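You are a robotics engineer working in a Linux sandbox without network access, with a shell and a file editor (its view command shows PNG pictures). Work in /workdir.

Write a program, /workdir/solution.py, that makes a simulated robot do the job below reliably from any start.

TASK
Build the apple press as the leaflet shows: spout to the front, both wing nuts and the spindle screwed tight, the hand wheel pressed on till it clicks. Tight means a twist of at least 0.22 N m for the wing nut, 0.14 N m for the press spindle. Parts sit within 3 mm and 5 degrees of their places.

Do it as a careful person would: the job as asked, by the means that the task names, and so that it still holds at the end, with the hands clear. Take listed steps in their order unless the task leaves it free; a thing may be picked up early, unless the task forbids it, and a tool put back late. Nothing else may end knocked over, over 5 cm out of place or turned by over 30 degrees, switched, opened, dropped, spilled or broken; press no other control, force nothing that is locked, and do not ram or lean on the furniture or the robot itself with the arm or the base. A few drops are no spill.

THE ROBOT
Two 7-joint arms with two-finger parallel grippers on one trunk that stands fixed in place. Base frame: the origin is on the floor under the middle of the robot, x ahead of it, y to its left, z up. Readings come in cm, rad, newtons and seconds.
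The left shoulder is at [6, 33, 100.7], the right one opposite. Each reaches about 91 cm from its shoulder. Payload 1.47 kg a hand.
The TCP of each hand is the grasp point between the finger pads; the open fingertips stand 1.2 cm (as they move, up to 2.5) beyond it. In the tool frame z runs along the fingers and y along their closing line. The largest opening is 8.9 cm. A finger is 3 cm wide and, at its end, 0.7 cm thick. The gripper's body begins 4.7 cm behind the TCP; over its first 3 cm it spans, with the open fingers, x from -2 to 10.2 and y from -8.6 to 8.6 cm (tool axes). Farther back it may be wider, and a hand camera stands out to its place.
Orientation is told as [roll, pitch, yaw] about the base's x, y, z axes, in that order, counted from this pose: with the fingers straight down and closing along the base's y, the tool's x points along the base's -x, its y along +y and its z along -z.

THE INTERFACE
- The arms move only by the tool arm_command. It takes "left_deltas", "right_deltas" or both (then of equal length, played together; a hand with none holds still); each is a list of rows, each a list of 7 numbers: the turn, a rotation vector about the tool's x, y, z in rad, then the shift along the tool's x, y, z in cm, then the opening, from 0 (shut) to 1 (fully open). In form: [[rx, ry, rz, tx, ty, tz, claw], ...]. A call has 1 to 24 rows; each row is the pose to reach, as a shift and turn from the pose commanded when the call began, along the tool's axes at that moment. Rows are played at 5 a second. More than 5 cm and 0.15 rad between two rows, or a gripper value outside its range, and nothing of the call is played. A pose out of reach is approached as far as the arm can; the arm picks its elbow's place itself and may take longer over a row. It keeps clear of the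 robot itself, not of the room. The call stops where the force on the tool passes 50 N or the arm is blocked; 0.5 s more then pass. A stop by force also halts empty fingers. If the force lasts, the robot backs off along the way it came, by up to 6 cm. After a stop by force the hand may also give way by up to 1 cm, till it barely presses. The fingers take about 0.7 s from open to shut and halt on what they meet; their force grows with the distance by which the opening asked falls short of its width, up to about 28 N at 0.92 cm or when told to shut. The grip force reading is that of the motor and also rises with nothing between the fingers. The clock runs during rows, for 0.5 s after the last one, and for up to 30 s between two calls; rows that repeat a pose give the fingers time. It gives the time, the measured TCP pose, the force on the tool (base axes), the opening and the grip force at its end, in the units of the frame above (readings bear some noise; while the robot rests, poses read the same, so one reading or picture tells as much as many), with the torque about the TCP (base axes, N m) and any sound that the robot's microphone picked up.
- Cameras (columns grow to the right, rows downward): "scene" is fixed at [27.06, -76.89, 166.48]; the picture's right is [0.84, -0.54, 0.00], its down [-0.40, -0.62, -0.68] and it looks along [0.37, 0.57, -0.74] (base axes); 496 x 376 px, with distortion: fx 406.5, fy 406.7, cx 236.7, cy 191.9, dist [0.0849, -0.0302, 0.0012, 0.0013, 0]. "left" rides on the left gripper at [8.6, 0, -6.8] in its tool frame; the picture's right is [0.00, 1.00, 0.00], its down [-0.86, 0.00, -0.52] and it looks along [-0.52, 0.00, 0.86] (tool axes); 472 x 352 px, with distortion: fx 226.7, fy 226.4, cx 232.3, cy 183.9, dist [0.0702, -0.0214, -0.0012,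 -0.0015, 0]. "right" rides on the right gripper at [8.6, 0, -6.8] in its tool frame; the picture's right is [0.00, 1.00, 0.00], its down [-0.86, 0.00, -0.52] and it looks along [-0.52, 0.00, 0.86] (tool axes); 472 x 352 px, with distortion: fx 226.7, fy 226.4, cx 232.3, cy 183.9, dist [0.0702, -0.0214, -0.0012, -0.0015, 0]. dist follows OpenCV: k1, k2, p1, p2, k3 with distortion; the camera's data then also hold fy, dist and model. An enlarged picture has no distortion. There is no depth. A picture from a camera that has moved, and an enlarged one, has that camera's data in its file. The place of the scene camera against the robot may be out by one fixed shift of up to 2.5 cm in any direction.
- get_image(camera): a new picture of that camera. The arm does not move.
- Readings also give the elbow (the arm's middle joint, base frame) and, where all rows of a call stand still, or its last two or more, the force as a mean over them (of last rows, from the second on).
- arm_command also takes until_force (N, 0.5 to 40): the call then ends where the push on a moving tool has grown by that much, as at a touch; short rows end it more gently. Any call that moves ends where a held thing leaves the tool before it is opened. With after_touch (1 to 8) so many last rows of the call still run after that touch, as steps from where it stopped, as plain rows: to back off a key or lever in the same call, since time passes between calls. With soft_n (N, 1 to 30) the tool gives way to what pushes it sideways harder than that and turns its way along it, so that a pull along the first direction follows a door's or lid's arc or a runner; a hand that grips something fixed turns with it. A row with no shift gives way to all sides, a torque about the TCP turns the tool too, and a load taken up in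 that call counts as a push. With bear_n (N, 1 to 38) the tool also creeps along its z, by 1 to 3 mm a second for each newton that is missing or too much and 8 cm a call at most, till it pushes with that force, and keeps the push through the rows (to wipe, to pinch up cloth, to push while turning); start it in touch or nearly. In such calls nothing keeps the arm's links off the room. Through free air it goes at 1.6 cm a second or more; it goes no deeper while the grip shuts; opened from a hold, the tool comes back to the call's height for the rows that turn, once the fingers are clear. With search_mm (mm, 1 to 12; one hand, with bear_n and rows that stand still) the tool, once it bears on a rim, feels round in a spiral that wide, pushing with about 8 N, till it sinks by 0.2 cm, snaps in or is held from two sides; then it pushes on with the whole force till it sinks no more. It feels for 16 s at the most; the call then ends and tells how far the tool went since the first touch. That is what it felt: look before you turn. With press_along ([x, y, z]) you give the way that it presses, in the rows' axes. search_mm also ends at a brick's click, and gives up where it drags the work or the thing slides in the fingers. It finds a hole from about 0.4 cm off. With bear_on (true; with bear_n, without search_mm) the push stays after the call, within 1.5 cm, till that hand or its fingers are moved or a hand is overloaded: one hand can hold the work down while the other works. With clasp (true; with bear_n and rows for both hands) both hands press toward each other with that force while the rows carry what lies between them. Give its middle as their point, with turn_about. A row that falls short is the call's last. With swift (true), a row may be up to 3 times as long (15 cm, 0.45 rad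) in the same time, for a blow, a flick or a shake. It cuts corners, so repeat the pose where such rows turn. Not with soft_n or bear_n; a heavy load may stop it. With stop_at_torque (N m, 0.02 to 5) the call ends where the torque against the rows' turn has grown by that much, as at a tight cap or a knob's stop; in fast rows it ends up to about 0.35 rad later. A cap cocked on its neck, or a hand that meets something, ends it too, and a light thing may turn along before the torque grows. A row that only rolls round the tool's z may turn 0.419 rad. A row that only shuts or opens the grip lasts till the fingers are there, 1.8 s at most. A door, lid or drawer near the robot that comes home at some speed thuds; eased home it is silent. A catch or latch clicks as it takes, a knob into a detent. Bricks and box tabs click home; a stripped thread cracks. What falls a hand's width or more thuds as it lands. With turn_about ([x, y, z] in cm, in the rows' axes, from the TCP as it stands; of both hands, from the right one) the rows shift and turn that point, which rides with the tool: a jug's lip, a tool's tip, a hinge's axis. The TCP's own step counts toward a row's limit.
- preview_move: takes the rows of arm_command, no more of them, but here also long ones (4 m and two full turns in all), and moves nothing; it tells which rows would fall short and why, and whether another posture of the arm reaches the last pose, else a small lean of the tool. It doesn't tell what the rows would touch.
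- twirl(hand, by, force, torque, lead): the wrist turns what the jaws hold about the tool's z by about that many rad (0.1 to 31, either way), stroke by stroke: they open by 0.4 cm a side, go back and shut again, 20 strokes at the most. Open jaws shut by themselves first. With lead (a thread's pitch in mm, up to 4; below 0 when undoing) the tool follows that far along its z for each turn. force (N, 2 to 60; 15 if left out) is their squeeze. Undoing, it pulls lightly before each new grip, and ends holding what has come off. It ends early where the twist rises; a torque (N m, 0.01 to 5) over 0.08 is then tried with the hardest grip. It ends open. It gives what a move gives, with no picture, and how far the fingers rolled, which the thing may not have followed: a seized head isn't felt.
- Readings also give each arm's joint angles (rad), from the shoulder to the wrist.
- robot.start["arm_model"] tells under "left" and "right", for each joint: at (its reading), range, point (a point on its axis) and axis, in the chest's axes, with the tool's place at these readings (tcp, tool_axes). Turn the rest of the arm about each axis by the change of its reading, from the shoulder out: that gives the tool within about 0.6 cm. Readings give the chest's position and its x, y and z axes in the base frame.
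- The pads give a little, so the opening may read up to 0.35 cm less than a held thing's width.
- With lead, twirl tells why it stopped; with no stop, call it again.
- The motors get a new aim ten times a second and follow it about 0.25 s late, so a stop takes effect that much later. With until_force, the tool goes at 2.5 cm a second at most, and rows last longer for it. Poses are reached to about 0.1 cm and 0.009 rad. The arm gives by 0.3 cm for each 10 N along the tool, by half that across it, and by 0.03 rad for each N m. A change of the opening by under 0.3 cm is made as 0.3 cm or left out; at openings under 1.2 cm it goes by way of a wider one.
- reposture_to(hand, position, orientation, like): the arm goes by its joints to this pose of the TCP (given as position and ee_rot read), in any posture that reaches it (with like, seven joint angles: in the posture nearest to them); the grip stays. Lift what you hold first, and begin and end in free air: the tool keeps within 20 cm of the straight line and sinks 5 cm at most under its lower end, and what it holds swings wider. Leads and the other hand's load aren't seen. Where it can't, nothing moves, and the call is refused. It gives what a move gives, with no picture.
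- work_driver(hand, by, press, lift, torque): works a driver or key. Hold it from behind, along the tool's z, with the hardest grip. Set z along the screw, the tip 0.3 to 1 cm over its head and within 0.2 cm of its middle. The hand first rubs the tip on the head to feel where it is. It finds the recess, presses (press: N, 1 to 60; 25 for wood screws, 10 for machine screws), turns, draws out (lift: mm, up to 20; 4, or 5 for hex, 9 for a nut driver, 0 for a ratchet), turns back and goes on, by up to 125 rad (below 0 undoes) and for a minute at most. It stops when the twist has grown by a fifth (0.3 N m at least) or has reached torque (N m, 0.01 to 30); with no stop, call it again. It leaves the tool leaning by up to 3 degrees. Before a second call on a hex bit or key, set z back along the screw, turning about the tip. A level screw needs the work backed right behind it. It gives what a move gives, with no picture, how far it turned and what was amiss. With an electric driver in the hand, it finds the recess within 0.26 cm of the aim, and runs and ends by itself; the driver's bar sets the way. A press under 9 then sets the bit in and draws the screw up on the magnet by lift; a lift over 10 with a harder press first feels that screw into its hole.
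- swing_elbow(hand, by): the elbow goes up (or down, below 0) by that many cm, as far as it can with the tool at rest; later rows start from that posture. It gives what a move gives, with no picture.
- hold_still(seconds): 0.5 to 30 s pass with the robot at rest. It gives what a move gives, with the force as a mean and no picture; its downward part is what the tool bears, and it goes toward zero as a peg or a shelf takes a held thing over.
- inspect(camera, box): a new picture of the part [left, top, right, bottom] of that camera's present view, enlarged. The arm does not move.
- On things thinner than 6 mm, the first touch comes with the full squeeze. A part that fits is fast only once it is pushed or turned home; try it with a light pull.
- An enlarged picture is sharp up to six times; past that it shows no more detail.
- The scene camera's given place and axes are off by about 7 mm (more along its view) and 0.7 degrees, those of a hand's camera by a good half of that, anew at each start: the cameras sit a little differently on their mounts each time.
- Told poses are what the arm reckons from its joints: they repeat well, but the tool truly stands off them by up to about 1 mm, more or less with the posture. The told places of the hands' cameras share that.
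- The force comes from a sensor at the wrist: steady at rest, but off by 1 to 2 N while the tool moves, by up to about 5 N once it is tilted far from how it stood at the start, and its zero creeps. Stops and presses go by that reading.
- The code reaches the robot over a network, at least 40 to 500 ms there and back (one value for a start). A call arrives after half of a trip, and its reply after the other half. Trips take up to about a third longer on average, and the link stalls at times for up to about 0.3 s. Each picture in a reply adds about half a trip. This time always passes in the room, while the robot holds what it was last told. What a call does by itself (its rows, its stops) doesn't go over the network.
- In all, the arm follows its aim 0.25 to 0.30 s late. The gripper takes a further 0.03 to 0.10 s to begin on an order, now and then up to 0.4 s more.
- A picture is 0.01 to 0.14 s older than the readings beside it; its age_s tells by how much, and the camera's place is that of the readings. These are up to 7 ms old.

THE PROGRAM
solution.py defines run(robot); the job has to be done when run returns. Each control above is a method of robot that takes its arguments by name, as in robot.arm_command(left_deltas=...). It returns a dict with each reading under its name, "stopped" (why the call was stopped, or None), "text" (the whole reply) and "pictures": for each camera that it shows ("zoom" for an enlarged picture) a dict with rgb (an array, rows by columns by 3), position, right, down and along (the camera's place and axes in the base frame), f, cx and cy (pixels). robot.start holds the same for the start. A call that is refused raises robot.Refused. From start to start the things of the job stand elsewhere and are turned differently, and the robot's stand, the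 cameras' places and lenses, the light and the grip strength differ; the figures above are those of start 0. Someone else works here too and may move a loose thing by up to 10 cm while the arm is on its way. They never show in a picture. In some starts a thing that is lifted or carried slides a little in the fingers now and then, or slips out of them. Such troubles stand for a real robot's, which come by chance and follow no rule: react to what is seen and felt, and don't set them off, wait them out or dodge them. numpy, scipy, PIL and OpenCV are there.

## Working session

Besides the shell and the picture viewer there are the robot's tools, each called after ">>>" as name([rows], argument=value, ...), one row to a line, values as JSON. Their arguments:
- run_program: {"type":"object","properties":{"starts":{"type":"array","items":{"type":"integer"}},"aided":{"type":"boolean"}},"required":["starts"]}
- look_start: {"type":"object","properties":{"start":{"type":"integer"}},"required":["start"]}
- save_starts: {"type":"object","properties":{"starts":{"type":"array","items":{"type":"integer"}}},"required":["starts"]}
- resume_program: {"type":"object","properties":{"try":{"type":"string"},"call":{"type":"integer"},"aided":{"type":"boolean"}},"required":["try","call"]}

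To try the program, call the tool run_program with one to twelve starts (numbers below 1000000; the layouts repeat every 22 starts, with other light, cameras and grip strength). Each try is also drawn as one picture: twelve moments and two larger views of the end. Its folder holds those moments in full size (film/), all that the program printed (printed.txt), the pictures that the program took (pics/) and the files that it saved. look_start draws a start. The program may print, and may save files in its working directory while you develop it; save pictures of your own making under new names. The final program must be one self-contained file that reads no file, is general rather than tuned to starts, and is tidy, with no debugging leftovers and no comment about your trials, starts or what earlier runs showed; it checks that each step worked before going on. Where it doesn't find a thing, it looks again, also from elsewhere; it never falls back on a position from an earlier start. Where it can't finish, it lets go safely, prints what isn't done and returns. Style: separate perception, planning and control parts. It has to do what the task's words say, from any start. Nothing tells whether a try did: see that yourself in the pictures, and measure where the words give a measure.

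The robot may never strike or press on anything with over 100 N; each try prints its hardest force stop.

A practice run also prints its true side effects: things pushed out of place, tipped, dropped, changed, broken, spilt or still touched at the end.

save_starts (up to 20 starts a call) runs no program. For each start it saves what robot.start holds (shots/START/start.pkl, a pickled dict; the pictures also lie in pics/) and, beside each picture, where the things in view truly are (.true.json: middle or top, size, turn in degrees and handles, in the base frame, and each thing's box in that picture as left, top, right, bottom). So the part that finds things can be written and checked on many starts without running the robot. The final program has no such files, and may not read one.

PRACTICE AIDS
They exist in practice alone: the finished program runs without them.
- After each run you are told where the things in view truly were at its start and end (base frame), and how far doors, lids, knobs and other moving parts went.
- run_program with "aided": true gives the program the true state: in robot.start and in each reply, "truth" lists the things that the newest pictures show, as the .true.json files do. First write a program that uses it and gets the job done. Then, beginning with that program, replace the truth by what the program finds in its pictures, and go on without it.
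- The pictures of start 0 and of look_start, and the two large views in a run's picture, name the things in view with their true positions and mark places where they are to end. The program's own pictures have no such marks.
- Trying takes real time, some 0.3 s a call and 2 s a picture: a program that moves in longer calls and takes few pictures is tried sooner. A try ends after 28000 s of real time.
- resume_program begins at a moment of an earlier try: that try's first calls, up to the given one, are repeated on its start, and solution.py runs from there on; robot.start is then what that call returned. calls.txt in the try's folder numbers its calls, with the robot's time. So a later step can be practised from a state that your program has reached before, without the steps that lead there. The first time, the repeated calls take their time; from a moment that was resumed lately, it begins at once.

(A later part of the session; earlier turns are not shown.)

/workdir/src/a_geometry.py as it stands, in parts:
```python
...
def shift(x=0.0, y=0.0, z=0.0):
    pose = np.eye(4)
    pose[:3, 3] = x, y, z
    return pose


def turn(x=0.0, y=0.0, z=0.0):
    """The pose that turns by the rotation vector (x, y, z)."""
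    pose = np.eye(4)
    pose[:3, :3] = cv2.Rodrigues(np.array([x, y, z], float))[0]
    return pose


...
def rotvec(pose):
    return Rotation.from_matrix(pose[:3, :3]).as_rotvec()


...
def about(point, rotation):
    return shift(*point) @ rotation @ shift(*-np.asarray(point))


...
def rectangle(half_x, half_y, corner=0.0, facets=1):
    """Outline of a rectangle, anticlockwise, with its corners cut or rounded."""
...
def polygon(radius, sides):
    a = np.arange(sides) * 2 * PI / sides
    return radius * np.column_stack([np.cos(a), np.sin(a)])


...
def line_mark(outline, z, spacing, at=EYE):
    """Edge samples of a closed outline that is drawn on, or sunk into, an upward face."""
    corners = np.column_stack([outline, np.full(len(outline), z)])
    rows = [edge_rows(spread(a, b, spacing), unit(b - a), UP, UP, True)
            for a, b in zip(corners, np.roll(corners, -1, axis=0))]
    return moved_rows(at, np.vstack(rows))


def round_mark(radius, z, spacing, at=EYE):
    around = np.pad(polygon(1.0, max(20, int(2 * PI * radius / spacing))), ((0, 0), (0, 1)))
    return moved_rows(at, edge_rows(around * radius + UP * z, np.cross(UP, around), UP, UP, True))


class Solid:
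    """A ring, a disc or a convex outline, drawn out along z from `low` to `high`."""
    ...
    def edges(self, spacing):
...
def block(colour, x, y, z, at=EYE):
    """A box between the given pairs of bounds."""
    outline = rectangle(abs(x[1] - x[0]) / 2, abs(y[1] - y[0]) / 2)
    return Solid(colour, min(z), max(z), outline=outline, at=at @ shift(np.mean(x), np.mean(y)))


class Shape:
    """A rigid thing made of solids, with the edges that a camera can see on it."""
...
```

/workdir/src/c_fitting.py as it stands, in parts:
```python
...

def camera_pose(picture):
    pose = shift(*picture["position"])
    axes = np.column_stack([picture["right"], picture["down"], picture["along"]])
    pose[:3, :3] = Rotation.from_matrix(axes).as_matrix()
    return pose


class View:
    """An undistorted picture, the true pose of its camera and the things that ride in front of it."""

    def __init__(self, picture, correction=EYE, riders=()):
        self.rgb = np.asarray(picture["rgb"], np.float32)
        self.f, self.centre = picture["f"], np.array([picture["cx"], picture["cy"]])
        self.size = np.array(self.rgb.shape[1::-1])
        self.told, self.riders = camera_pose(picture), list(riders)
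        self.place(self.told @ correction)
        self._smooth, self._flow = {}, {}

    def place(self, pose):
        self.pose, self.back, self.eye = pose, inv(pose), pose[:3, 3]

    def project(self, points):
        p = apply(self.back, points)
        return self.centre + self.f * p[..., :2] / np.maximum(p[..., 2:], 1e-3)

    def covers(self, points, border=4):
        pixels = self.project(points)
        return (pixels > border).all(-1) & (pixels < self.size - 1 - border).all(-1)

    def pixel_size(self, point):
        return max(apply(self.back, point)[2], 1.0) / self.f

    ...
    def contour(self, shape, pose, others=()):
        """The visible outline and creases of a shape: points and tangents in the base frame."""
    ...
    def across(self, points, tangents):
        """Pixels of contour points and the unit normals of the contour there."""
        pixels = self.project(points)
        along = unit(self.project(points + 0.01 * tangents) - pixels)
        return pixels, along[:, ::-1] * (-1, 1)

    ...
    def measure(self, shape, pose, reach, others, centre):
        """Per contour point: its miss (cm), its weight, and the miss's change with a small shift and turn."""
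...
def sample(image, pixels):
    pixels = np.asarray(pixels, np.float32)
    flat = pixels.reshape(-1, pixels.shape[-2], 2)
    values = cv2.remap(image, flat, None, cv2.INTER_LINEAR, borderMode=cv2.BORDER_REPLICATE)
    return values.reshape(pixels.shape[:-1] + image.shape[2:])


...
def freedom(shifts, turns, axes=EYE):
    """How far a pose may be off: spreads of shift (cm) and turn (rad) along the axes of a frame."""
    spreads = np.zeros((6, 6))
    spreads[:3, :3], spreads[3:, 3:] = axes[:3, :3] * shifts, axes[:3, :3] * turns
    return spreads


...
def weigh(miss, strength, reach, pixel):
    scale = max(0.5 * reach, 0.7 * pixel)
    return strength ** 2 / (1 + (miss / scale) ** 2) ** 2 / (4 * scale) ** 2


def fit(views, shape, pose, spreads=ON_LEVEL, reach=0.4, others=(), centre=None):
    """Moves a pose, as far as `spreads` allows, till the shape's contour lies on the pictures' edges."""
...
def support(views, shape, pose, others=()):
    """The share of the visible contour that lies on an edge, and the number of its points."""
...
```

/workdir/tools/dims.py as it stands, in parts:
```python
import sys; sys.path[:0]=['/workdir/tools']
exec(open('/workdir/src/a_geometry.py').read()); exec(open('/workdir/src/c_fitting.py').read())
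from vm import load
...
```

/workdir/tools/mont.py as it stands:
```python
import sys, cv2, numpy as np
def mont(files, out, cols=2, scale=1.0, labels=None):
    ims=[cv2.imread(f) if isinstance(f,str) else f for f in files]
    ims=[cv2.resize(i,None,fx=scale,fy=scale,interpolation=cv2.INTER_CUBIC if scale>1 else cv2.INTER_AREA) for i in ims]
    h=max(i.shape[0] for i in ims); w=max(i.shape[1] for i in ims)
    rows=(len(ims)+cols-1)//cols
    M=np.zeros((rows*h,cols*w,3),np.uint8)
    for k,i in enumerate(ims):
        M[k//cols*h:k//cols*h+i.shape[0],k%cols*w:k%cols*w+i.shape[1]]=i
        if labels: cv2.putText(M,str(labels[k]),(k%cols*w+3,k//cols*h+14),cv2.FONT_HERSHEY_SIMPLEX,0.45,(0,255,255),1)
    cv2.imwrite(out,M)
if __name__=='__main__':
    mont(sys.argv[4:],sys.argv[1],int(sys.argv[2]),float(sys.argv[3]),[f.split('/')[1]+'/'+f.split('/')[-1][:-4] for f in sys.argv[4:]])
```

View /workdir/v/a.png

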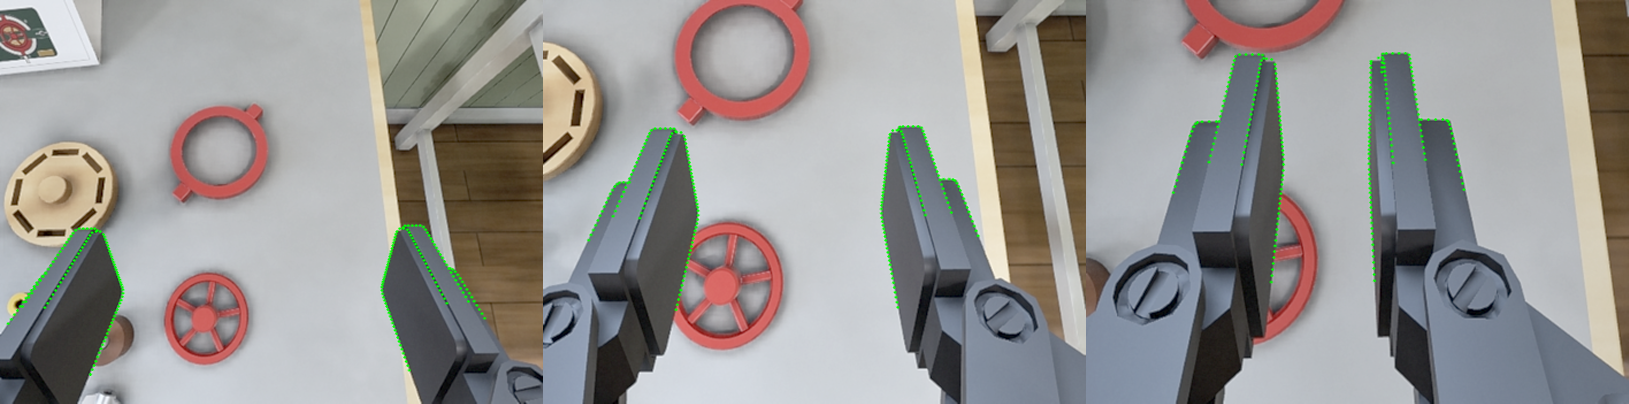

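```bash
cd /workdir
cat > src/b_parts.py <<'EOF'


# ======================================================================================
# Catalogue: the parts of the press and the hand
# ======================================================================================

POST_X, POST_TOP, ROD_TOP, BASE_TOP = 10.76, 9.5, 17.9, 1.29
PAN_FLOOR, DISC_FACE, DISC_TOP, SLOT_RADIUS, SLOT_FLOOR = 0.25, 1.8, 3.2, 4.9, 0.6
STAVE_LENGTH, SPACER_LENGTH, BEAM_TOP, BUSH_TOP = 7.5, 4.0, 2.4, 3.2
THREAD_LENGTH, COLLAR_TOP, PIN_TOP, HOLDER_FLOOR = 4.9, 6.5, 7.88, 1.0
HOOP_RECESS, HUB_TOP = 1.1, 2.6
FLIP = turn(x=PI)


@dataclass
class Site:
    """A place where the jaws can close on a part: across the y of `at`, coming along its -z or askew of it."""
    at: np.ndarray
    width: float
    depths: tuple
    cost: float = 0.0
    askew: float = 90 * DEG


@dataclass
class Kind:
    """A kind of thing: its shape, how it can rest on the table, which turns leave it the same, how to hold it."""
    name: str
    shape: Shape
    colour: str
    stances: list
    twins: list = field(default_factory=lambda: [EYE])
    sites: list = field(default_factory=list)
    count: int = 1
    plain: bool = False


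def turns(count, flips=False):
    return [turn(z=2 * PI * k / count) @ flip for k in range(count) for flip in ([EYE, flips] if flips is not False else [EYE])]


def on_side(height, lean=0.0):
    return shift(z=height) @ turn(x=PI / 2 - lean)


def base_kind():
    solids = [Solid("green", 0, BASE_TOP, outline=rectangle(13, 9.5, 1.95, 5), bevel=(0, 0.15))]
    for side in (-1, 1):
        post = shift(side * POST_X)
        solids += [Solid("green", BASE_TOP, 1.9, 1.19, bevel=(0, 0.3), at=post),
                   Solid("steel", BASE_TOP, POST_TOP, 0.9, at=post), Solid("steel", POST_TOP, ROD_TOP, 0.37, at=post)]
        solids += [Solid("green", BASE_TOP, 2.47, 0.46, bevel=(0, 0.3), at=shift(side * x, y))
                   for x, y in ((1.48, -8.4), (6.98, 4.9))]
    label = line_mark(rectangle(3.0, 1.13), BASE_TOP, 0.2, shift(8.54, -7.84))
    return Kind("base", Shape(solids, 0.4, [label]), "green", [(EYE, 2 * PI)])


def pan_kind():
    solids = [Solid("white", 0, 2.19, 8.0, 7.69), Solid("blue", 2.19, 2.4, 8.0, 7.69),
              Solid("white", PAN_FLOOR, 1.38, 0.61, bevel=(0, 0.15)),
              Solid("white", 7.9, 11.2, 0.6, at=shift(z=0.84) @ turn(x=PI / 2))]
    shape = Shape(solids + [Solid("white", 0, PAN_FLOOR, 7.9)], 0.4, drawn=solids)
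    sites = [Site(shift(z=0.85) @ spin, 1.22, (0.45, 0.3), askew=45 * DEG) for spin in turns(12)[:6]]
    sites += [Site(spin @ shift(0, 7.85, 1.5), 0.35, (1.1, 0.6), 2.0, 45 * DEG) for spin in turns(12)]
    return Kind("pan", shape, "white", [(EYE, 2 * PI)], sites=sites)


def slot(k):
    return turn(z=k * PI / 4) @ shift(0, SLOT_RADIUS, SLOT_FLOOR)


def disc_kind():
    solids = [Solid("wood", 0, DISC_FACE, 6.3, bevel=(0, 0.08)), Solid("wood", DISC_FACE, DISC_TOP, 1.58, bevel=(0, 0.1))]
    slots = [line_mark(rectangle(1.62, 0.42), DISC_FACE - SLOT_FLOOR, 0.25, slot(k)) for k in range(8)]
    sites = [Site(shift(z=2.55) @ turn(z=k * PI / 12), 3.16, (0.6, 0.35), askew=45 * DEG) for k in range(3)]
    return Kind("disc", Shape(solids, 0.3, slots), "wood", [(EYE, PI / 4)], turns(8), sites)


def stave_kind():
    shape = Shape([Solid("wood", 0, STAVE_LENGTH, outline=rectangle(1.6, 0.4, 0.1), bevel=(0.1, 0.1))], 0.2)
    sites = [Site(shift(z=6.3), 0.8, (1.0, 0.5)), Site(shift(z=6.4) @ turn(z=PI / 2), 3.2, (0.9, 0.4), 0.8)]
    stances = [(on_side(0.4), PI), (on_side(1.6) @ turn(z=PI / 2), PI), (EYE, PI)]
    return Kind("stave", shape, "wood", stances, turns(2, about((0, 0, STAVE_LENGTH / 2), FLIP)), sites, 8)


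def hoop_kind():
    solids = [Solid("red", 0, 1.6, 6.0, 5.6, bevel=(0.1, 0.1)), Solid("red", HOOP_RECESS, 1.6, 5.8, 4.68)]
    lugs = [block("red", (-0.74, 0.74), (side * 5.9, side * 7.8), (0, 1.6)) for side in (-1, 1)]
    drawn = [Solid("red", 0, 1.6, 6.0, bevel=(0.1, 0.1))] + lugs
    sites = [Site(shift(0, 7.0, 0.9) @ turn(z=PI / 2), 1.48, (0.7, 0.4), 0.5, 50 * DEG)]
    sites += [Site(turn(z=a * DEG) @ shift(0, 5.34, 1.0), 1.32, (0.8, 0.4), 1.0, 50 * DEG) for a in range(45, 136, 15)]
    shape = Shape(solids + lugs, 0.3, [round_mark(4.68, 1.6, 0.3)], drawn)
    return Kind("hoop", shape, "red", [(EYE, PI)], turns(2), sites)


def plate_kind():
    solids = [Solid("wood", 0, 1.18, 4.35, bevel=(0.1, 0.1)), Solid("wood", 1.18, 6.1, 1.59, bevel=(0, 0.2)),
              Solid("steel", 6.1, 6.2, 1.04)]
    return Kind("plate", Shape(solids, 0.25), "wood", [(EYE, 0), (on_side(3.92, 29.5 * DEG) @ shift(z=-0.3), 2 * PI)],
                turns(24), [Site(shift(z=4.8), 3.18, (1.3, 0.7))])


def spacer_kind():
    ends = [round_mark(0.54, 0, 0.15, at) for at in (shift(z=SPACER_LENGTH), FLIP)]
    shape = Shape([Solid("brass", 0, SPACER_LENGTH, 1.09)], 0.15, ends)
    return Kind("spacer", shape, "brass", [(EYE, 0), (on_side(1.09), PI)],
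                turns(24, about((0, 0, SPACER_LENGTH / 2), FLIP)), [Site(shift(z=3.0), 2.18, (1.0, 0.5))], 2)


def beam_kind():
    solids = [block("green", (-12.6, 12.6), (-1.7, 1.7), (0, BEAM_TOP)), Solid("brass", BEAM_TOP, BUSH_TOP, 1.4)]
    marks = [round_mark(0.65, BUSH_TOP, 0.2)]
    marks += [round_mark(r, BEAM_TOP, 0.2, shift(side * POST_X)) for side in (-1, 1) for r in (0.7, 0.41)]
    return Kind("beam", Shape(solids, 0.35, marks), "green", [(EYE, PI)], turns(2),
                [Site(shift(z=1.5), 3.4, (1.2, 0.7), askew=40 * DEG)])


def nut_kind():
    wing = [(0.8, 0.27), (1.95, 0.77), (2.25, 1.87), (1.72, 2.24), (0.8, 1.37)]
    solids = [Solid("steel", 0, 1.32, 0.9, 0.52)]
    solids += [Solid("steel", -0.17, 0.17, outline=wing, at=spin @ turn(x=PI / 2)) for spin in turns(2)]
    sites = [Site(shift(z=1.87) @ turn(z=PI / 2), 4.5, (1.2, 0.7, 0.4))]
    return Kind("nut", Shape(solids, 0.1), "steel", [(EYE, PI), (on_side(0.9), 2 * PI)], turns(2), sites, 2)


def spindle_kind():
    solids = [Solid("steel", 0, THREAD_LENGTH, 0.56, bevel=(0.1, 0)),
              Solid("steel", THREAD_LENGTH, COLLAR_TOP, outline=polygon(1.4, 12), at=turn(z=PI / 12)),
              Solid("steel", COLLAR_TOP, PIN_TOP, 0.49, bevel=(0, 0.15))]
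    sites = [Site(shift(z=COLLAR_TOP - 0.8), 2.7, (0.9, 0.5)), Site(shift(z=PIN_TOP - 0.7), 0.98, (0.5,), 1.5),
             Site(shift(z=THREAD_LENGTH - 1.4), 1.16, (0.5,), 2.0)]
    return Kind("spindle", Shape(solids, 0.15), "steel", [(on_side(0.55, 9 * DEG), 2 * PI)], turns(12), sites)


def wheel_kind():
    solids = [Solid("red", 0, 1.0, 4.57, 3.77, bevel=(0.23, 0.23)), Solid("red", 0, HUB_TOP, 1.3, bevel=(0, 0.23))]
    solids += [Solid("red", 1.2, 3.9, 0.3, at=spin @ shift(z=0.55) @ turn(y=PI / 2)) for spin in turns(5)]
    sites = [Site(shift(z=1.8) @ turn(z=k * 14.4 * DEG), 2.6, (0.7, 0.4), askew=45 * DEG) for k in range(5)]
    return Kind("wheel", Shape(solids, 0.25), "red", [(EYE, 2 * PI / 5)], turns(5), sites)


def rack_slots(rack):
    return [rack @ shift(4.6 * (i - 1.5), y, 0.6) for i in range(4) for y in (-3.2, 3.2)]


KINDS = {kind.name: kind for kind in (
    base_kind(), beam_kind(), pan_kind(), disc_kind(), hoop_kind(), wheel_kind(), plate_kind(),
    Kind("rack", Shape([block("brown", (-9.5, 9.5), (-5, 5), (0, 1.8))], 0.4), "brown", [(EYE, PI)], turns(2)),
    stave_kind(),
    Kind("holder", Shape([Solid("brown", 0, 2.8, 2.2)], 0.2, [round_mark(0.65, 2.8, 0.2)]), "brown", [(EYE, 0)]),
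    spacer_kind(), spindle_kind(), nut_kind())}

FULL_OPENING = 8.88
CAMERA_MOUNT = shift(8.63, 0, -6.8) @ turn(y=-31.25 * DEG) @ turn(z=PI / 2)


def fingertip(opening):
    """How far the fingertips stand beyond the TCP; the linkage carries them forward as it shuts."""
    return np.sqrt(5.5 ** 2 - (opening / 2 - 0.893) ** 2) - 2.97


@functools.lru_cache(None)
def finger_outline(opening):
    """The two fingers as the hand's camera sees them, in the tool frame."""
    tip, solids = fingertip(opening) - 0.04, []
    for side in turns(2):
        at = side @ shift(0, opening / 2, tip) @ turn(x=-PI / 2)
        solids += [Solid("black", 0, 0.23, outline=rectangle(1.51, 1.876, 0.284, 3) + (0, 1.95), bevel=(0.05, 0), at=at),
                   Solid("black", 0.23, 0.705, outline=rectangle(1.584, 1.95, 0.334, 3) + (0, 1.95), at=at),
                   Solid("black", 0.705, 1.36, outline=rectangle(0.857, 2, 0.686, 4) + (0, 2.8), at=at)]
    shape = Shape(solids, 0.12)
    shape.edges = shape.edges[shape.edges[:, 2] > tip - 2.9]
    shape.edges[:, 12] = 0
    return shape


@functools.lru_cache(None)
def finger_screen(opening):
    """Blocks that cover all that the fingers hide in the hand's picture, in the tool frame."""
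    tip, y, solids = fingertip(opening), opening / 2, []
    for side in turns(2):
        solids += [block("black", (-1.65, 1.65), (y - 0.03, y + 0.8), (tip - 4.0, tip + 0.05), side),
                   block("black", (-0.95, 0.95), (y, y + 1.45), (tip - 4.0, tip - 0.7), side),
                   block("black", (-1.6, 1.6), (y - 0.1, y + 2.0), (tip - 6.0, tip - 3.8), side),
                   block("black", (-1.6, 1.6), (0.5 * y - 0.3, y + 5.0), (tip - 9.0, tip - 4.8), side)]
    return Shape(solids, 3.0, drawn=[])


@functools.lru_cache(None)
def hand_balls(opening):
    """Balls (x, y, z, radius) that cover the hand, in the tool frame; those on the pads have no radius."""
    tip, y = fingertip(opening), opening / 2
    pad = [(x, tip - d) for x in np.linspace(-1.55, 1.55, 7) for d in np.arange(0, 4, 0.48)]
    pad = [(0.92 * x, z - 0.1) if abs(x) > 1.5 and z == tip else (x, z) for x, z in pad]
    half = [(x, y + out, z, 0) for x, z in pad for out in (0, 0.7)]
    half += [(x, y + 1.36, tip - d, 0) for x in (-0.7, 0, 0.7) for d in np.arange(1.0, 4.2, 0.6)]
    knuckle, elbow = np.array([y + 1.1, tip - 4.7]), np.array([0.8 * y + 4.3, tip - 6.7 - 0.25 * y])
    links = np.vstack([np.linspace(knuckle, elbow, 7), np.linspace(elbow, (4.5, -8.5), 4)])
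    half += [(x, *p, 0.75) for p in links for x in (-0.4, 0.4)]
    half += [(x, *p, 0.7) for p in np.linspace(knuckle, (1.8, -5.2), 5) for x in (-0.8, 0.8)]
    half += [(x * (1.2 + 0.16 * d), side * (4.1 - 0.06 * d), -5.7 - d, 1.0) for d in np.arange(0, 10, 1.5)
             for x, side in ((-1, 0.15), (-1, 0.5), (-1, 0.9), (0, 1), (1, 0.9), (1, 0.5), (1, 0.15), (0, 0.3))]
    half = np.array(half)
    rest = [(9.2, 0, -8.1, 2.0), (-4.4, 0, -11.9, 2.6), (0, 0, -17, 4.4), (0, 0, -21, 4.4), (0, 0, -24.5, 4.6)]
    rest += [(*p, 1.0) for p in np.linspace((8, 0, -9), (3, 0, -12.2), 5)]
    return np.vstack([half, half * (1, -1, 1, 1), rest])
EOF
cat > tools/env.py <<'EOF'
import os,sys,glob,json,pickle,time; os.environ['OMP_NUM_THREADS']='1'; os.environ['OPENBLAS_NUM_THREADS']='1'
sys.path.insert(0,'/workdir/tools')
for _f in sorted(glob.glob('/workdir/src/[a-z]_*.py')): exec(compile(open(_f).read(),_f,'exec'))
cv2.setNumThreads(1); np.set_printoptions(suppress=True,linewidth=200,precision=3)
from mont import mont
def load(run,n):
    d=pickle.load(open(glob.glob(f'/workdir/runs/{run}/v{n:03d}.pkl')[0],'rb')); d['pic']=list(d['pictures'].values())[0]; return d
def toolpose(d):
    h=d['hand']; T=shift(*d[h+'_position']); T[:3,:3]=Rotation.from_euler('xyz',d[h+'_ee_rot']).as_matrix()@np.diag([-1,1,-1]); return T
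def truth(s):
    T={}
    for c in('scene','left','right'):
        for t in json.load(open(f'/workdir/shots/{s}/pics/000_{c}.true.json'))['things']: T[(t['name'],tuple(t['centre']))]=t
    out=[]
    for t in T.values():
        n=t['name'].split()[-1]; P=shift(*t['centre'][:2],t['foot_top_z'][0])@turn(z=t['yaw']*DEG)
        out.append((n,P@shift(0,1.6) if n=='pan' else P))
    return out
def draw(v,items,sc=1.0,col=(0,255,0)):
    im=cv2.resize(np.clip(v.rgb[:,:,::-1],0,255).astype('u1'),None,fx=sc,fy=sc,interpolation=cv2.INTER_CUBIC)
    for sh,po in items:
        P,_=v.contour(sh,po,[o for o in items if o[1] is not po])
        for x,y in (v.project(P)+.5)*sc-.5: cv2.circle(im,(int(round(x*16)),int(round(y*16))),9,col,-1,cv2.LINE_AA,4)
    return im
EOF
python3 - <<'EOF'
s=open('/workdir/src/c_fitting.py').read()
s=s.replace('''def camera_pose(picture):
    pose = shift(*picture["position"])
    axes = np.column_stack([picture["right"], picture["down"], picture["along"]])
    pose[:3, :3] = Rotation.from_matrix(axes).as_matrix()
    return pose


''','')
s=s.replace('''    def __init__(self, picture, correction=EYE, riders=()):
        self.rgb = np.asarray(picture["rgb"], np.float32)
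''','''    def __init__(self, picture, pose, riders=(), balance=1.0):
        self.rgb = np.asarray(picture["rgb"], np.float32) * np.float32(balance)
''')
s=s.replace('''        self.told, self.riders = camera_pose(picture), list(riders)
        self.place(self.told @ correction)
        self._smooth, self._flow = {}, {}''','''        self.riders = list(riders)
        self.place(pose)
        self._smooth, self._flow, self._tints = {}, {}, {}''')
s+='''

def sweep(view, shape, pose, offsets, step, others=(), limit=90):
    """How well the contour follows the picture's edges, for each of many shifts of a pose."""
    points, tangents = view.contour(shape, pose, others)
    if len(points) < 8:
        return np.zeros(len(offsets))
    keep = np.linspace(0, len(points) - 1, min(limit, len(points))).astype(int)
    points, (_, normals) = points[keep], view.across(points[keep], tangents[keep])
    doubled = np.column_stack([normals[:, 0] ** 2 - normals[:, 1] ** 2, 2 * normals[:, 0] * normals[:, 1]])
    flow = view.flow(min(8.0, 0.8 * step / view.pixel_size(points.mean(0))))
    return (sample(flow, view.project(points + offsets[:, None])) * doubled).sum(2).mean(1)


def lattice(step, *halves):
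    axes = [step * np.arange(-int(half / step), int(half / step) + 1) for half in halves]
    return np.stack(np.meshgrid(*axes, indexing="ij"), -1).reshape(-1, len(halves))


def calibrate(shots):
    """The camera's true pose on the hand, from pictures of its own fingers: (picture, opening) pairs."""
    views = [(View(picture, CAMERA_MOUNT), finger_outline(round(opening, 2))) for picture, opening in shots]
    offsets = lattice(0.1, 1.2, 1.2, 1.2)
    offset = offsets[np.argmax(sum(sweep(view, shape, EYE, offsets, 0.1, limit=60) for view, shape in views))]
    mount, total = shift(*-offset) @ CAMERA_MOUNT, np.zeros(6)
    spreads = freedom((0.5, 0.5, 0.5), (0.01, 0.01, 0.01))
    for window in np.geomspace(0.15, 0.03, 14):
        normal, pull = np.eye(6), -total
        for view, shape in views:
            view.place(mount)
            miss, strength, change = view.measure(shape, EYE, window, (), np.zeros(3))
            weight, change = weigh(miss, strength, window, view.pixel_size(np.zeros(3))), change @ spreads
            normal += change.T @ (change * weight[:, None])
            pull += change.T @ (weight * miss)
        step = np.linalg.solve(normal, pull)
        total += step
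        move = spreads @ step
        mount = inv(shift(*move[:3]) @ turn(*move[3:])) @ mount
    return mount, min(support([view], shape, EYE)[0] for view, shape in views)
'''
open('/workdir/src/c_fitting.py','w').write(s)
EOF
cat > /tmp/t5.py <<'EOF'
t0=__import__('time').time()
exec(open('/workdir/tools/env.py').read()); print('load',time.time()-t0)
M={}
for s in range(12):
  for h,fn,vs in(('right',(9,10,11),(0,3,6,23,24,25,27)),('left',(15,16,17),(12,18,19,20,22))):
    t0=time.time(); D=[load(f'007_start{s}',n) for n in fn]
    m,q=calibrate([(d['pic'],d[h+'_grip_width']) for d in D]); M[s,h]=m; c=inv(CAMERA_MOUNT)@m; dt=time.time()-t0
    E=[]
    for n in vs:
        d=load(f'007_start{s}',n); T=toolpose(d); v=View(d['pic'],T@m,[(finger_screen(8.9),T)])
        for name,P in truth(s):
            if name in(('disc',) if h=='right' else ('pan',)) and v.covers(P[:3,3],40):
                f=fit([v],KINDS[name].shape,P,freedom((1,1,1),(0,0,.3)),.4); E.append(f.pose[:3,3]-P[:3,3])
    E=np.array(E); print(s,h[0],c[:3,3].round(2),(rotvec(c)/DEG).round(2),f'q{q:.2f} {dt:.1f}s',len(E),'mean',E.mean(0).round(2),'sd',E.std(0).round(2))
pickle.dump(M,open('/workdir/v/mounts.pkl','wb'))
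EOF
time python3 /tmp/t5.py
```

```text
load 1.1425220966339111
0 r [0.45 0.1  0.42] [0.05 0.39 0.39] q0.91 0.6s 7 mean [ 0.21  0.12 -0.02] sd [0.12 0.1  0.15]
0 l [-0.11  0.36  0.52] [ 0.11  0.07 -0.21] q0.93 0.5s 4 mean [-0.01  0.01  0.05] sd [0.03 0.04 0.04]
1 r [-0.01 -0.03 -0.17] [0.15 0.34 0.02] q0.92 0.5s 7 mean [-0.03  0.1  -0.1 ] sd [0.11 0.09 0.2 ]
1 l [-0.15  0.01  0.03] [ 0.02 -0.04  0.31] q0.92 0.5s 3 mean [0.15 0.02 0.09] sd [0.02 0.03 0.06]
2 r [ 0.02  0.46 -0.35] [0.03 0.17 0.15] q0.89 0.5s 7 mean [ 0.04  0.09 -0.12] sd [0.07 0.06 0.1 ]
2 l [-0.07 -0.12  0.46] [ 0.05  0.06 -0.  ] q0.90 0.5s 5 mean [-0.1  -0.06  0.06] sd [0.08 0.07 0.08]
3 r [ 0.15 -0.01 -0.06] [0.02 0.39 0.12] q0.90 0.5s 6 mean [ 0.18  0.11 -0.01] sd [0.07 0.09 0.06]
3 l [-0.18 -0.04  0.6 ] [ 0.07  0.14 -0.04] q0.91 0.4s 5 mean [-0.07 -0.07  0.02] sd [0.02 0.02 0.04]
4 r [-0.08  0.27  0.02] [-0.05 -0.08  0.08] q0.92 0.5s 6 mean [ 0.07 -0.07 -0.04] sd [0.05 0.04 0.05]
4 l [-0.13  0.05 -0.08] [ 0.06  0.07 -0.01] q0.86 0.5s 2 mean [-0.14  0.08  0.12] sd [0.05 0.08 0.21]
5 r [-0.11  0.06  0.53] [0.02 0.   0.38] q0.88 0.6s 6 mean [ 0.11 -0.01 -0.05] sd [0.03 0.05 0.03]
5 l [0.2  0.4  0.58] [0.1  0.22 0.11] q0.85 0.5s 5 mean [-0.11 -0.01  0.13] sd [0.04 0.06 0.04]
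6 r [ 0.02 -0.29 -0.01] [ 0.11  0.15 -0.12] q0.89 0.5s 7 mean [-0.01  0.08 -0.15] sd [0.05 0.08 0.14]
6 l [ 0.14 -0.35  0.49] [ 0.15  0.3  -0.09] q0.92 0.5s 5 mean [-0.06 -0.03  0.07] sd [0.06 0.11 0.1 ]
7 r [-0.07  0.12  0.13] [ 0.08 -0.05 -0.15] q0.92 0.5s 6 mean [ 0.09 -0.04 -0.1 ] sd [0.05 0.08 0.08]
7 l [-0.16 -0.42  0.72] [0.06 0.03 0.04] q0.92 0.6s 5 mean [0.03 0.01 0.1 ] sd [0.02 0.04 0.05]
8 r [-0.17  0.01  0.22] [ 0.13  0.15 -0.12] q0.91 0.5s 6 mean [-0.1   0.09 -0.19] sd [0.11 0.14 0.18]
8 l [ 0.21 -0.13 -0.92] [ 0.1  -0.21 -0.3 ] q0.87 0.4s 4 mean [-0.08 -0.04  0.12] sd [0.09 0.06 0.06]
9 r [0.06 0.12 0.98] [ 0.07 -0.14  0.2 ] q0.89 0.5s 7 mean [-0.01  0.   -0.07] sd [0.03 0.06 0.07]
9 l [ 0.02  0.13 -0.09] [0.02 0.1  0.1 ] q0.94 0.5s 5 mean [ 0.01 -0.02  0.07] sd [0.02 0.02 0.05]
10 r [-0.15  0.02  0.28] [ 0.02  0.06 -0.1 ] q0.90 0.4s 7 mean [ 0.1   0.02 -0.06] sd [0.05 0.04 0.05]
10 l [0.2  0.09 0.24] [0.03 0.19 0.03] q0.88 0.5s 5 mean [-0.01  0.03  0.02] sd [0.03 0.06 0.07]
11 r [-0.13 -0.08  0.27] [ 0.07 -0.   -0.21] q0.91 0.4s 7 mean [ 0.05 -0.02 -0.01] sd [0.04 0.05 0.04]
11 l [-0.16  0.02  0.98] [0.14 0.07 0.15] q0.86 0.4s 5 mean [-0.1  -0.05  0.03] sd [0.08 0.09 0.13]
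real	0m21.101s
user	0m19.372s
sys	0m1.330s
```

```bash
cd /workdir; python3 - <<'EOF'
s=open('/workdir/src/c_fitting.py').read()
i=s.index('def calibrate(shots)')
s=s[:i]+'''def finger_views(shots):
    """Pictures of a hand's own fingers, given as (picture, opening), as (view, tool pose, shape)."""
    return [(View(picture, CAMERA_MOUNT), EYE, finger_outline(round(opening, 2))) for picture, opening in shots]


def rough_mount(fingers):
    offsets = lattice(0.1, 1.3, 1.3, 1.3)
    scores = sum(sweep(view, shape, EYE, offsets, 0.1, limit=60) for view, _, shape in fingers)
    return shift(*-offsets[np.argmax(scores)]) @ CAMERA_MOUNT


def adjust_mount(mount, fingers, sights=(), pose=EYE):
    """Refines the camera's pose on the hand, and with it the pose of a thing that was seen from several sides.

    `fingers` and `sights` are (view, tool pose, shape); the fingers' shape stands still in the tool frame.
    """
    spreads = np.zeros((12, 12))
    spreads[:6, :6], spreads[6:, 6:] = freedom((2, 2, 2), (0.05, 0.05, 0.05)), freedom((3, 3, 3), (0.003, 0.003, 1))
    total = np.zeros(12)
    for window in np.geomspace(0.15, 0.03, 14):
        normal, pull = np.eye(12), -total
        for k, (view, tool, shape) in enumerate(list(fingers) + list(sights)):
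            own = k < len(fingers)
            at, reach = (EYE, window) if own else (pose, 3 * window)
            view.place(tool @ mount)
            miss, strength, change = view.measure(shape, at, reach, (), at[:3, 3])
            about_tool = change[:, 3:] + np.cross(at[:3, 3] - tool[:3, 3], change[:, :3])
            change = np.hstack([-change[:, :3] @ tool[:3, :3], -about_tool @ tool[:3, :3], change * (not own)]) @ spreads
            weight = weigh(miss, strength, reach, view.pixel_size(at[:3, 3]))
            normal += change.T @ (change * weight[:, None])
            pull += change.T @ (weight * miss)
        step = np.linalg.solve(normal, pull)
        total += step
        move = spreads @ step
        mount = shift(*move[:3]) @ turn(*move[3:6]) @ mount
        pose = shift(*move[6:9]) @ about(pose[:3, 3], turn(*move[9:])) @ pose
    return mount, pose, min(support([view], shape, EYE)[0] for view, _, shape in fingers)
'''
open('/workdir/src/c_fitting.py','w').write(s)
EOF
cat > /tmp/t5.py <<'EOF'
exec(open('/workdir/tools/env.py').read())
M={}
for s in range(12):
  for h,fn,vs in(('right',(9,10,11),(0,3,23,24,25,27)),('left',(15,16,17),(12,18,19,20,22))):
    D=[load(f'007_start{s}',n) for n in fn]
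    F=finger_views([(d['pic'],d[h+'_grip_width']) for d in D]); m1,_,q=adjust_mount(rough_mount(F),F)
    name='disc' if h=='right' else 'pan'; P=dict(truth(s))[name]; S=[]
    for n in vs:
        d=load(f'007_start{s}',n); T=toolpose(d); v=View(d['pic'],T@m1,[(finger_screen(8.9),T)])
        if v.covers(P[:3,3],30): S.append((v,T,KINDS[name].shape))
    m2,P2,q2=adjust_mount(m1,F,S,P); M[s,h]=m2; out=''
    for m in(m1,m2):
        c=inv(CAMERA_MOUNT)@m; E=[]
        for v,T,sh in S: v.place(T@m); E.append(fit([v],sh,P,freedom((1,1,1),(0,0,.3)),.4).pose[:3,3]-P[:3,3])
        out+=f' | {(rotvec(c)/DEG).round(2)} m{np.mean(E,0).round(2)} sd{np.linalg.norm(np.std(E,0)):.2f}'
    print(s,h[0],out,f'q{q:.2f} {q2:.2f}')
pickle.dump(M,open('/workdir/v/mounts.pkl','wb'))
EOF
time python3 /tmp/t5.py
```

```text
0 r  | [0.18 0.48 0.41] m[ 0.1   0.08 -0.05] sd0.30 | [-0.37  0.49  0.41] m[ 0.07  0.1  -0.11] sd0.08 q0.91 0.91
0 l  | [ 0.47  0.1  -0.23] m[0.07 0.04 0.03] sd0.22 | [ 0.06 -0.01 -0.18] m[-0.03  0.01  0.04] sd0.04 q0.93 0.93
1 r  | [0.68 0.47 0.  ] m[0.13 0.05 0.03] sd0.08 | [0.57 0.51 0.04] m[0.09 0.04 0.01] sd0.04 q0.92 0.92
1 l  | [ 0.05 -0.09  0.35] m[ 0.12 -0.    0.04] sd0.11 | [-0.08 -0.23  0.48] m[ 0.05 -0.03  0.04] sd0.06 q0.92 0.92
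2 r  | [0.2  0.27 0.16] m[ 0.08  0.04 -0.11] sd0.05 | [0.15 0.34 0.19] m[ 0.06  0.02 -0.1 ] sd0.05 q0.90 0.90
2 l  | [ 0.3   0.11 -0.  ] m[-0.04 -0.05  0.07] sd0.19 | [-0.01  0.31  0.02] m[-0.09 -0.12 -0.02] sd0.11 q0.90 0.91
3 r  | [0.1  0.52 0.11] m[ 0.19  0.08 -0.  ] sd0.14 | [-0.18  0.55  0.2 ] m[ 0.11  0.06 -0.03] sd0.04 q0.90 0.90
3 l  | [ 0.41  0.21 -0.05] m[ 0.03 -0.06  0.04] sd0.13 | [ 0.16  0.14 -0.06] m[-0.04 -0.06  0.03] sd0.03 q0.91 0.91
4 r  | [-0.31 -0.11  0.09] m[ 0.01 -0.06 -0.07] sd0.08 | [-0.22 -0.12  0.19] m[ 0.01 -0.08 -0.05] sd0.05 q0.92 0.92
4 l  | [ 0.44  0.12 -0.01] m[0.01 0.05 0.08] sd0.12 | [0.31 0.01 0.05] m[-0.06  0.03  0.07] sd0.05 q0.86 0.86
5 r  | [ 0.14 -0.01  0.42] m[ 0.13 -0.05 -0.04] sd0.10 | [-0.04  0.05  0.48] m[ 0.08 -0.07 -0.07] sd0.04 q0.88 0.88
5 l  | [0.65 0.34 0.09] m[ 0.05 -0.01  0.13] sd0.24 | [0.22 0.25 0.09] m[-0.07 -0.01  0.14] sd0.07 q0.86 0.85
6 r  | [ 0.47  0.22 -0.14] m[ 0.08  0.04 -0.09] sd0.07 | [ 0.33  0.25 -0.15] m[ 0.04  0.04 -0.11] sd0.06 q0.89 0.89
6 l  | [ 0.64  0.41 -0.12] m[ 0.08 -0.02  0.1 ] sd0.11 | [ 0.47  0.31 -0.09] m[ 0.03 -0.02  0.09] sd0.04 q0.91 0.91
7 r  | [ 0.48 -0.05 -0.18] m[ 0.2  -0.06 -0.02] sd0.11 | [ 0.28 -0.05 -0.11] m[ 0.14 -0.07 -0.05] sd0.05 q0.92 0.92
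7 l  | [0.32 0.02 0.05] m[0.1  0.02 0.1 ] sd0.16 | [ 0.02 -0.03  0.01] m[0.02 0.03 0.1 ] sd0.05 q0.92 0.92
8 r  | [ 0.82  0.25 -0.15] m[ 0.08 -0.   -0.12] sd0.12 | [ 0.57  0.21 -0.06] m[ 0.01  0.01 -0.13] sd0.08 q0.91 0.90
8 l  | [ 0.57 -0.27 -0.35] m[0.05 0.03 0.05] sd0.16 | [ 0.3  -0.35 -0.35] m[-0.05  0.01  0.06] sd0.06 q0.87 0.87
9 r  | [ 0.36 -0.2   0.24] m[ 0.08 -0.02 -0.01] sd0.08 | [ 0.18 -0.14  0.17] m[ 0.04  0.   -0.03] sd0.06 q0.89 0.90
9 l  | [0.08 0.14 0.11] m[ 0.03 -0.02  0.07] sd0.09 | [-0.03  0.03  0.18] m[-0.01 -0.03  0.05] sd0.03 q0.94 0.94
10 r  | [ 0.11  0.09 -0.12] m[ 0.12  0.01 -0.05] sd0.12 | [-0.13  0.11 -0.06] m[ 0.05 -0.   -0.08] sd0.04 q0.90 0.90
10 l  | [0.11 0.26 0.02] m[0.02 0.03 0.03] sd0.14 | [-0.12  0.18  0.09] m[-0.05  0.01  0.01] sd0.04 q0.89 0.88
11 r  | [ 0.28  0.01 -0.23] m[ 0.11 -0.02  0.02] sd0.13 | [ 0.08  0.06 -0.03] m[ 0.02 -0.08 -0.01] sd0.05 q0.91 0.90
11 l  | [1.03 0.08 0.18] m[-0.03  0.09  0.09] sd0.28 | [ 0.5  -0.03  0.24] m[-0.02 -0.04  0.04] sd0.04 q0.87 0.86
real	0m46.024s
user	0m43.578s
sys	0m2.018s
```

```bash
cd /workdir; ls; ls src tools exp v runs | head -150; wc -l src/*.py
```

```text
exp
pics
runs
shots
solution.py
src
start0
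tools
v
exp:
e1.py
e2.py
e3.py
e4.py
lib0.py

runs:
002_start0
003_start0
004_start0
005_start0
006_start3
007_start0
007_start1
007_start10
007_start11
007_start2
007_start3
007_start4
007_start5
007_start6
007_start7
007_start8
007_start9

src:
a_geometry.py
b_parts.py
c_fitting.py

tools:
ba2.py
bad.py
dims.py
env.py
meas.py
mont.py
vm.py

v:
a.png
b.png
ba0.pkl
ba1.pkl
ba2.pkl
c.png
mounts.pkl
  251 src/a_geometry.py
  206 src/b_parts.py
  233 src/c_fitting.py
  690 total
```

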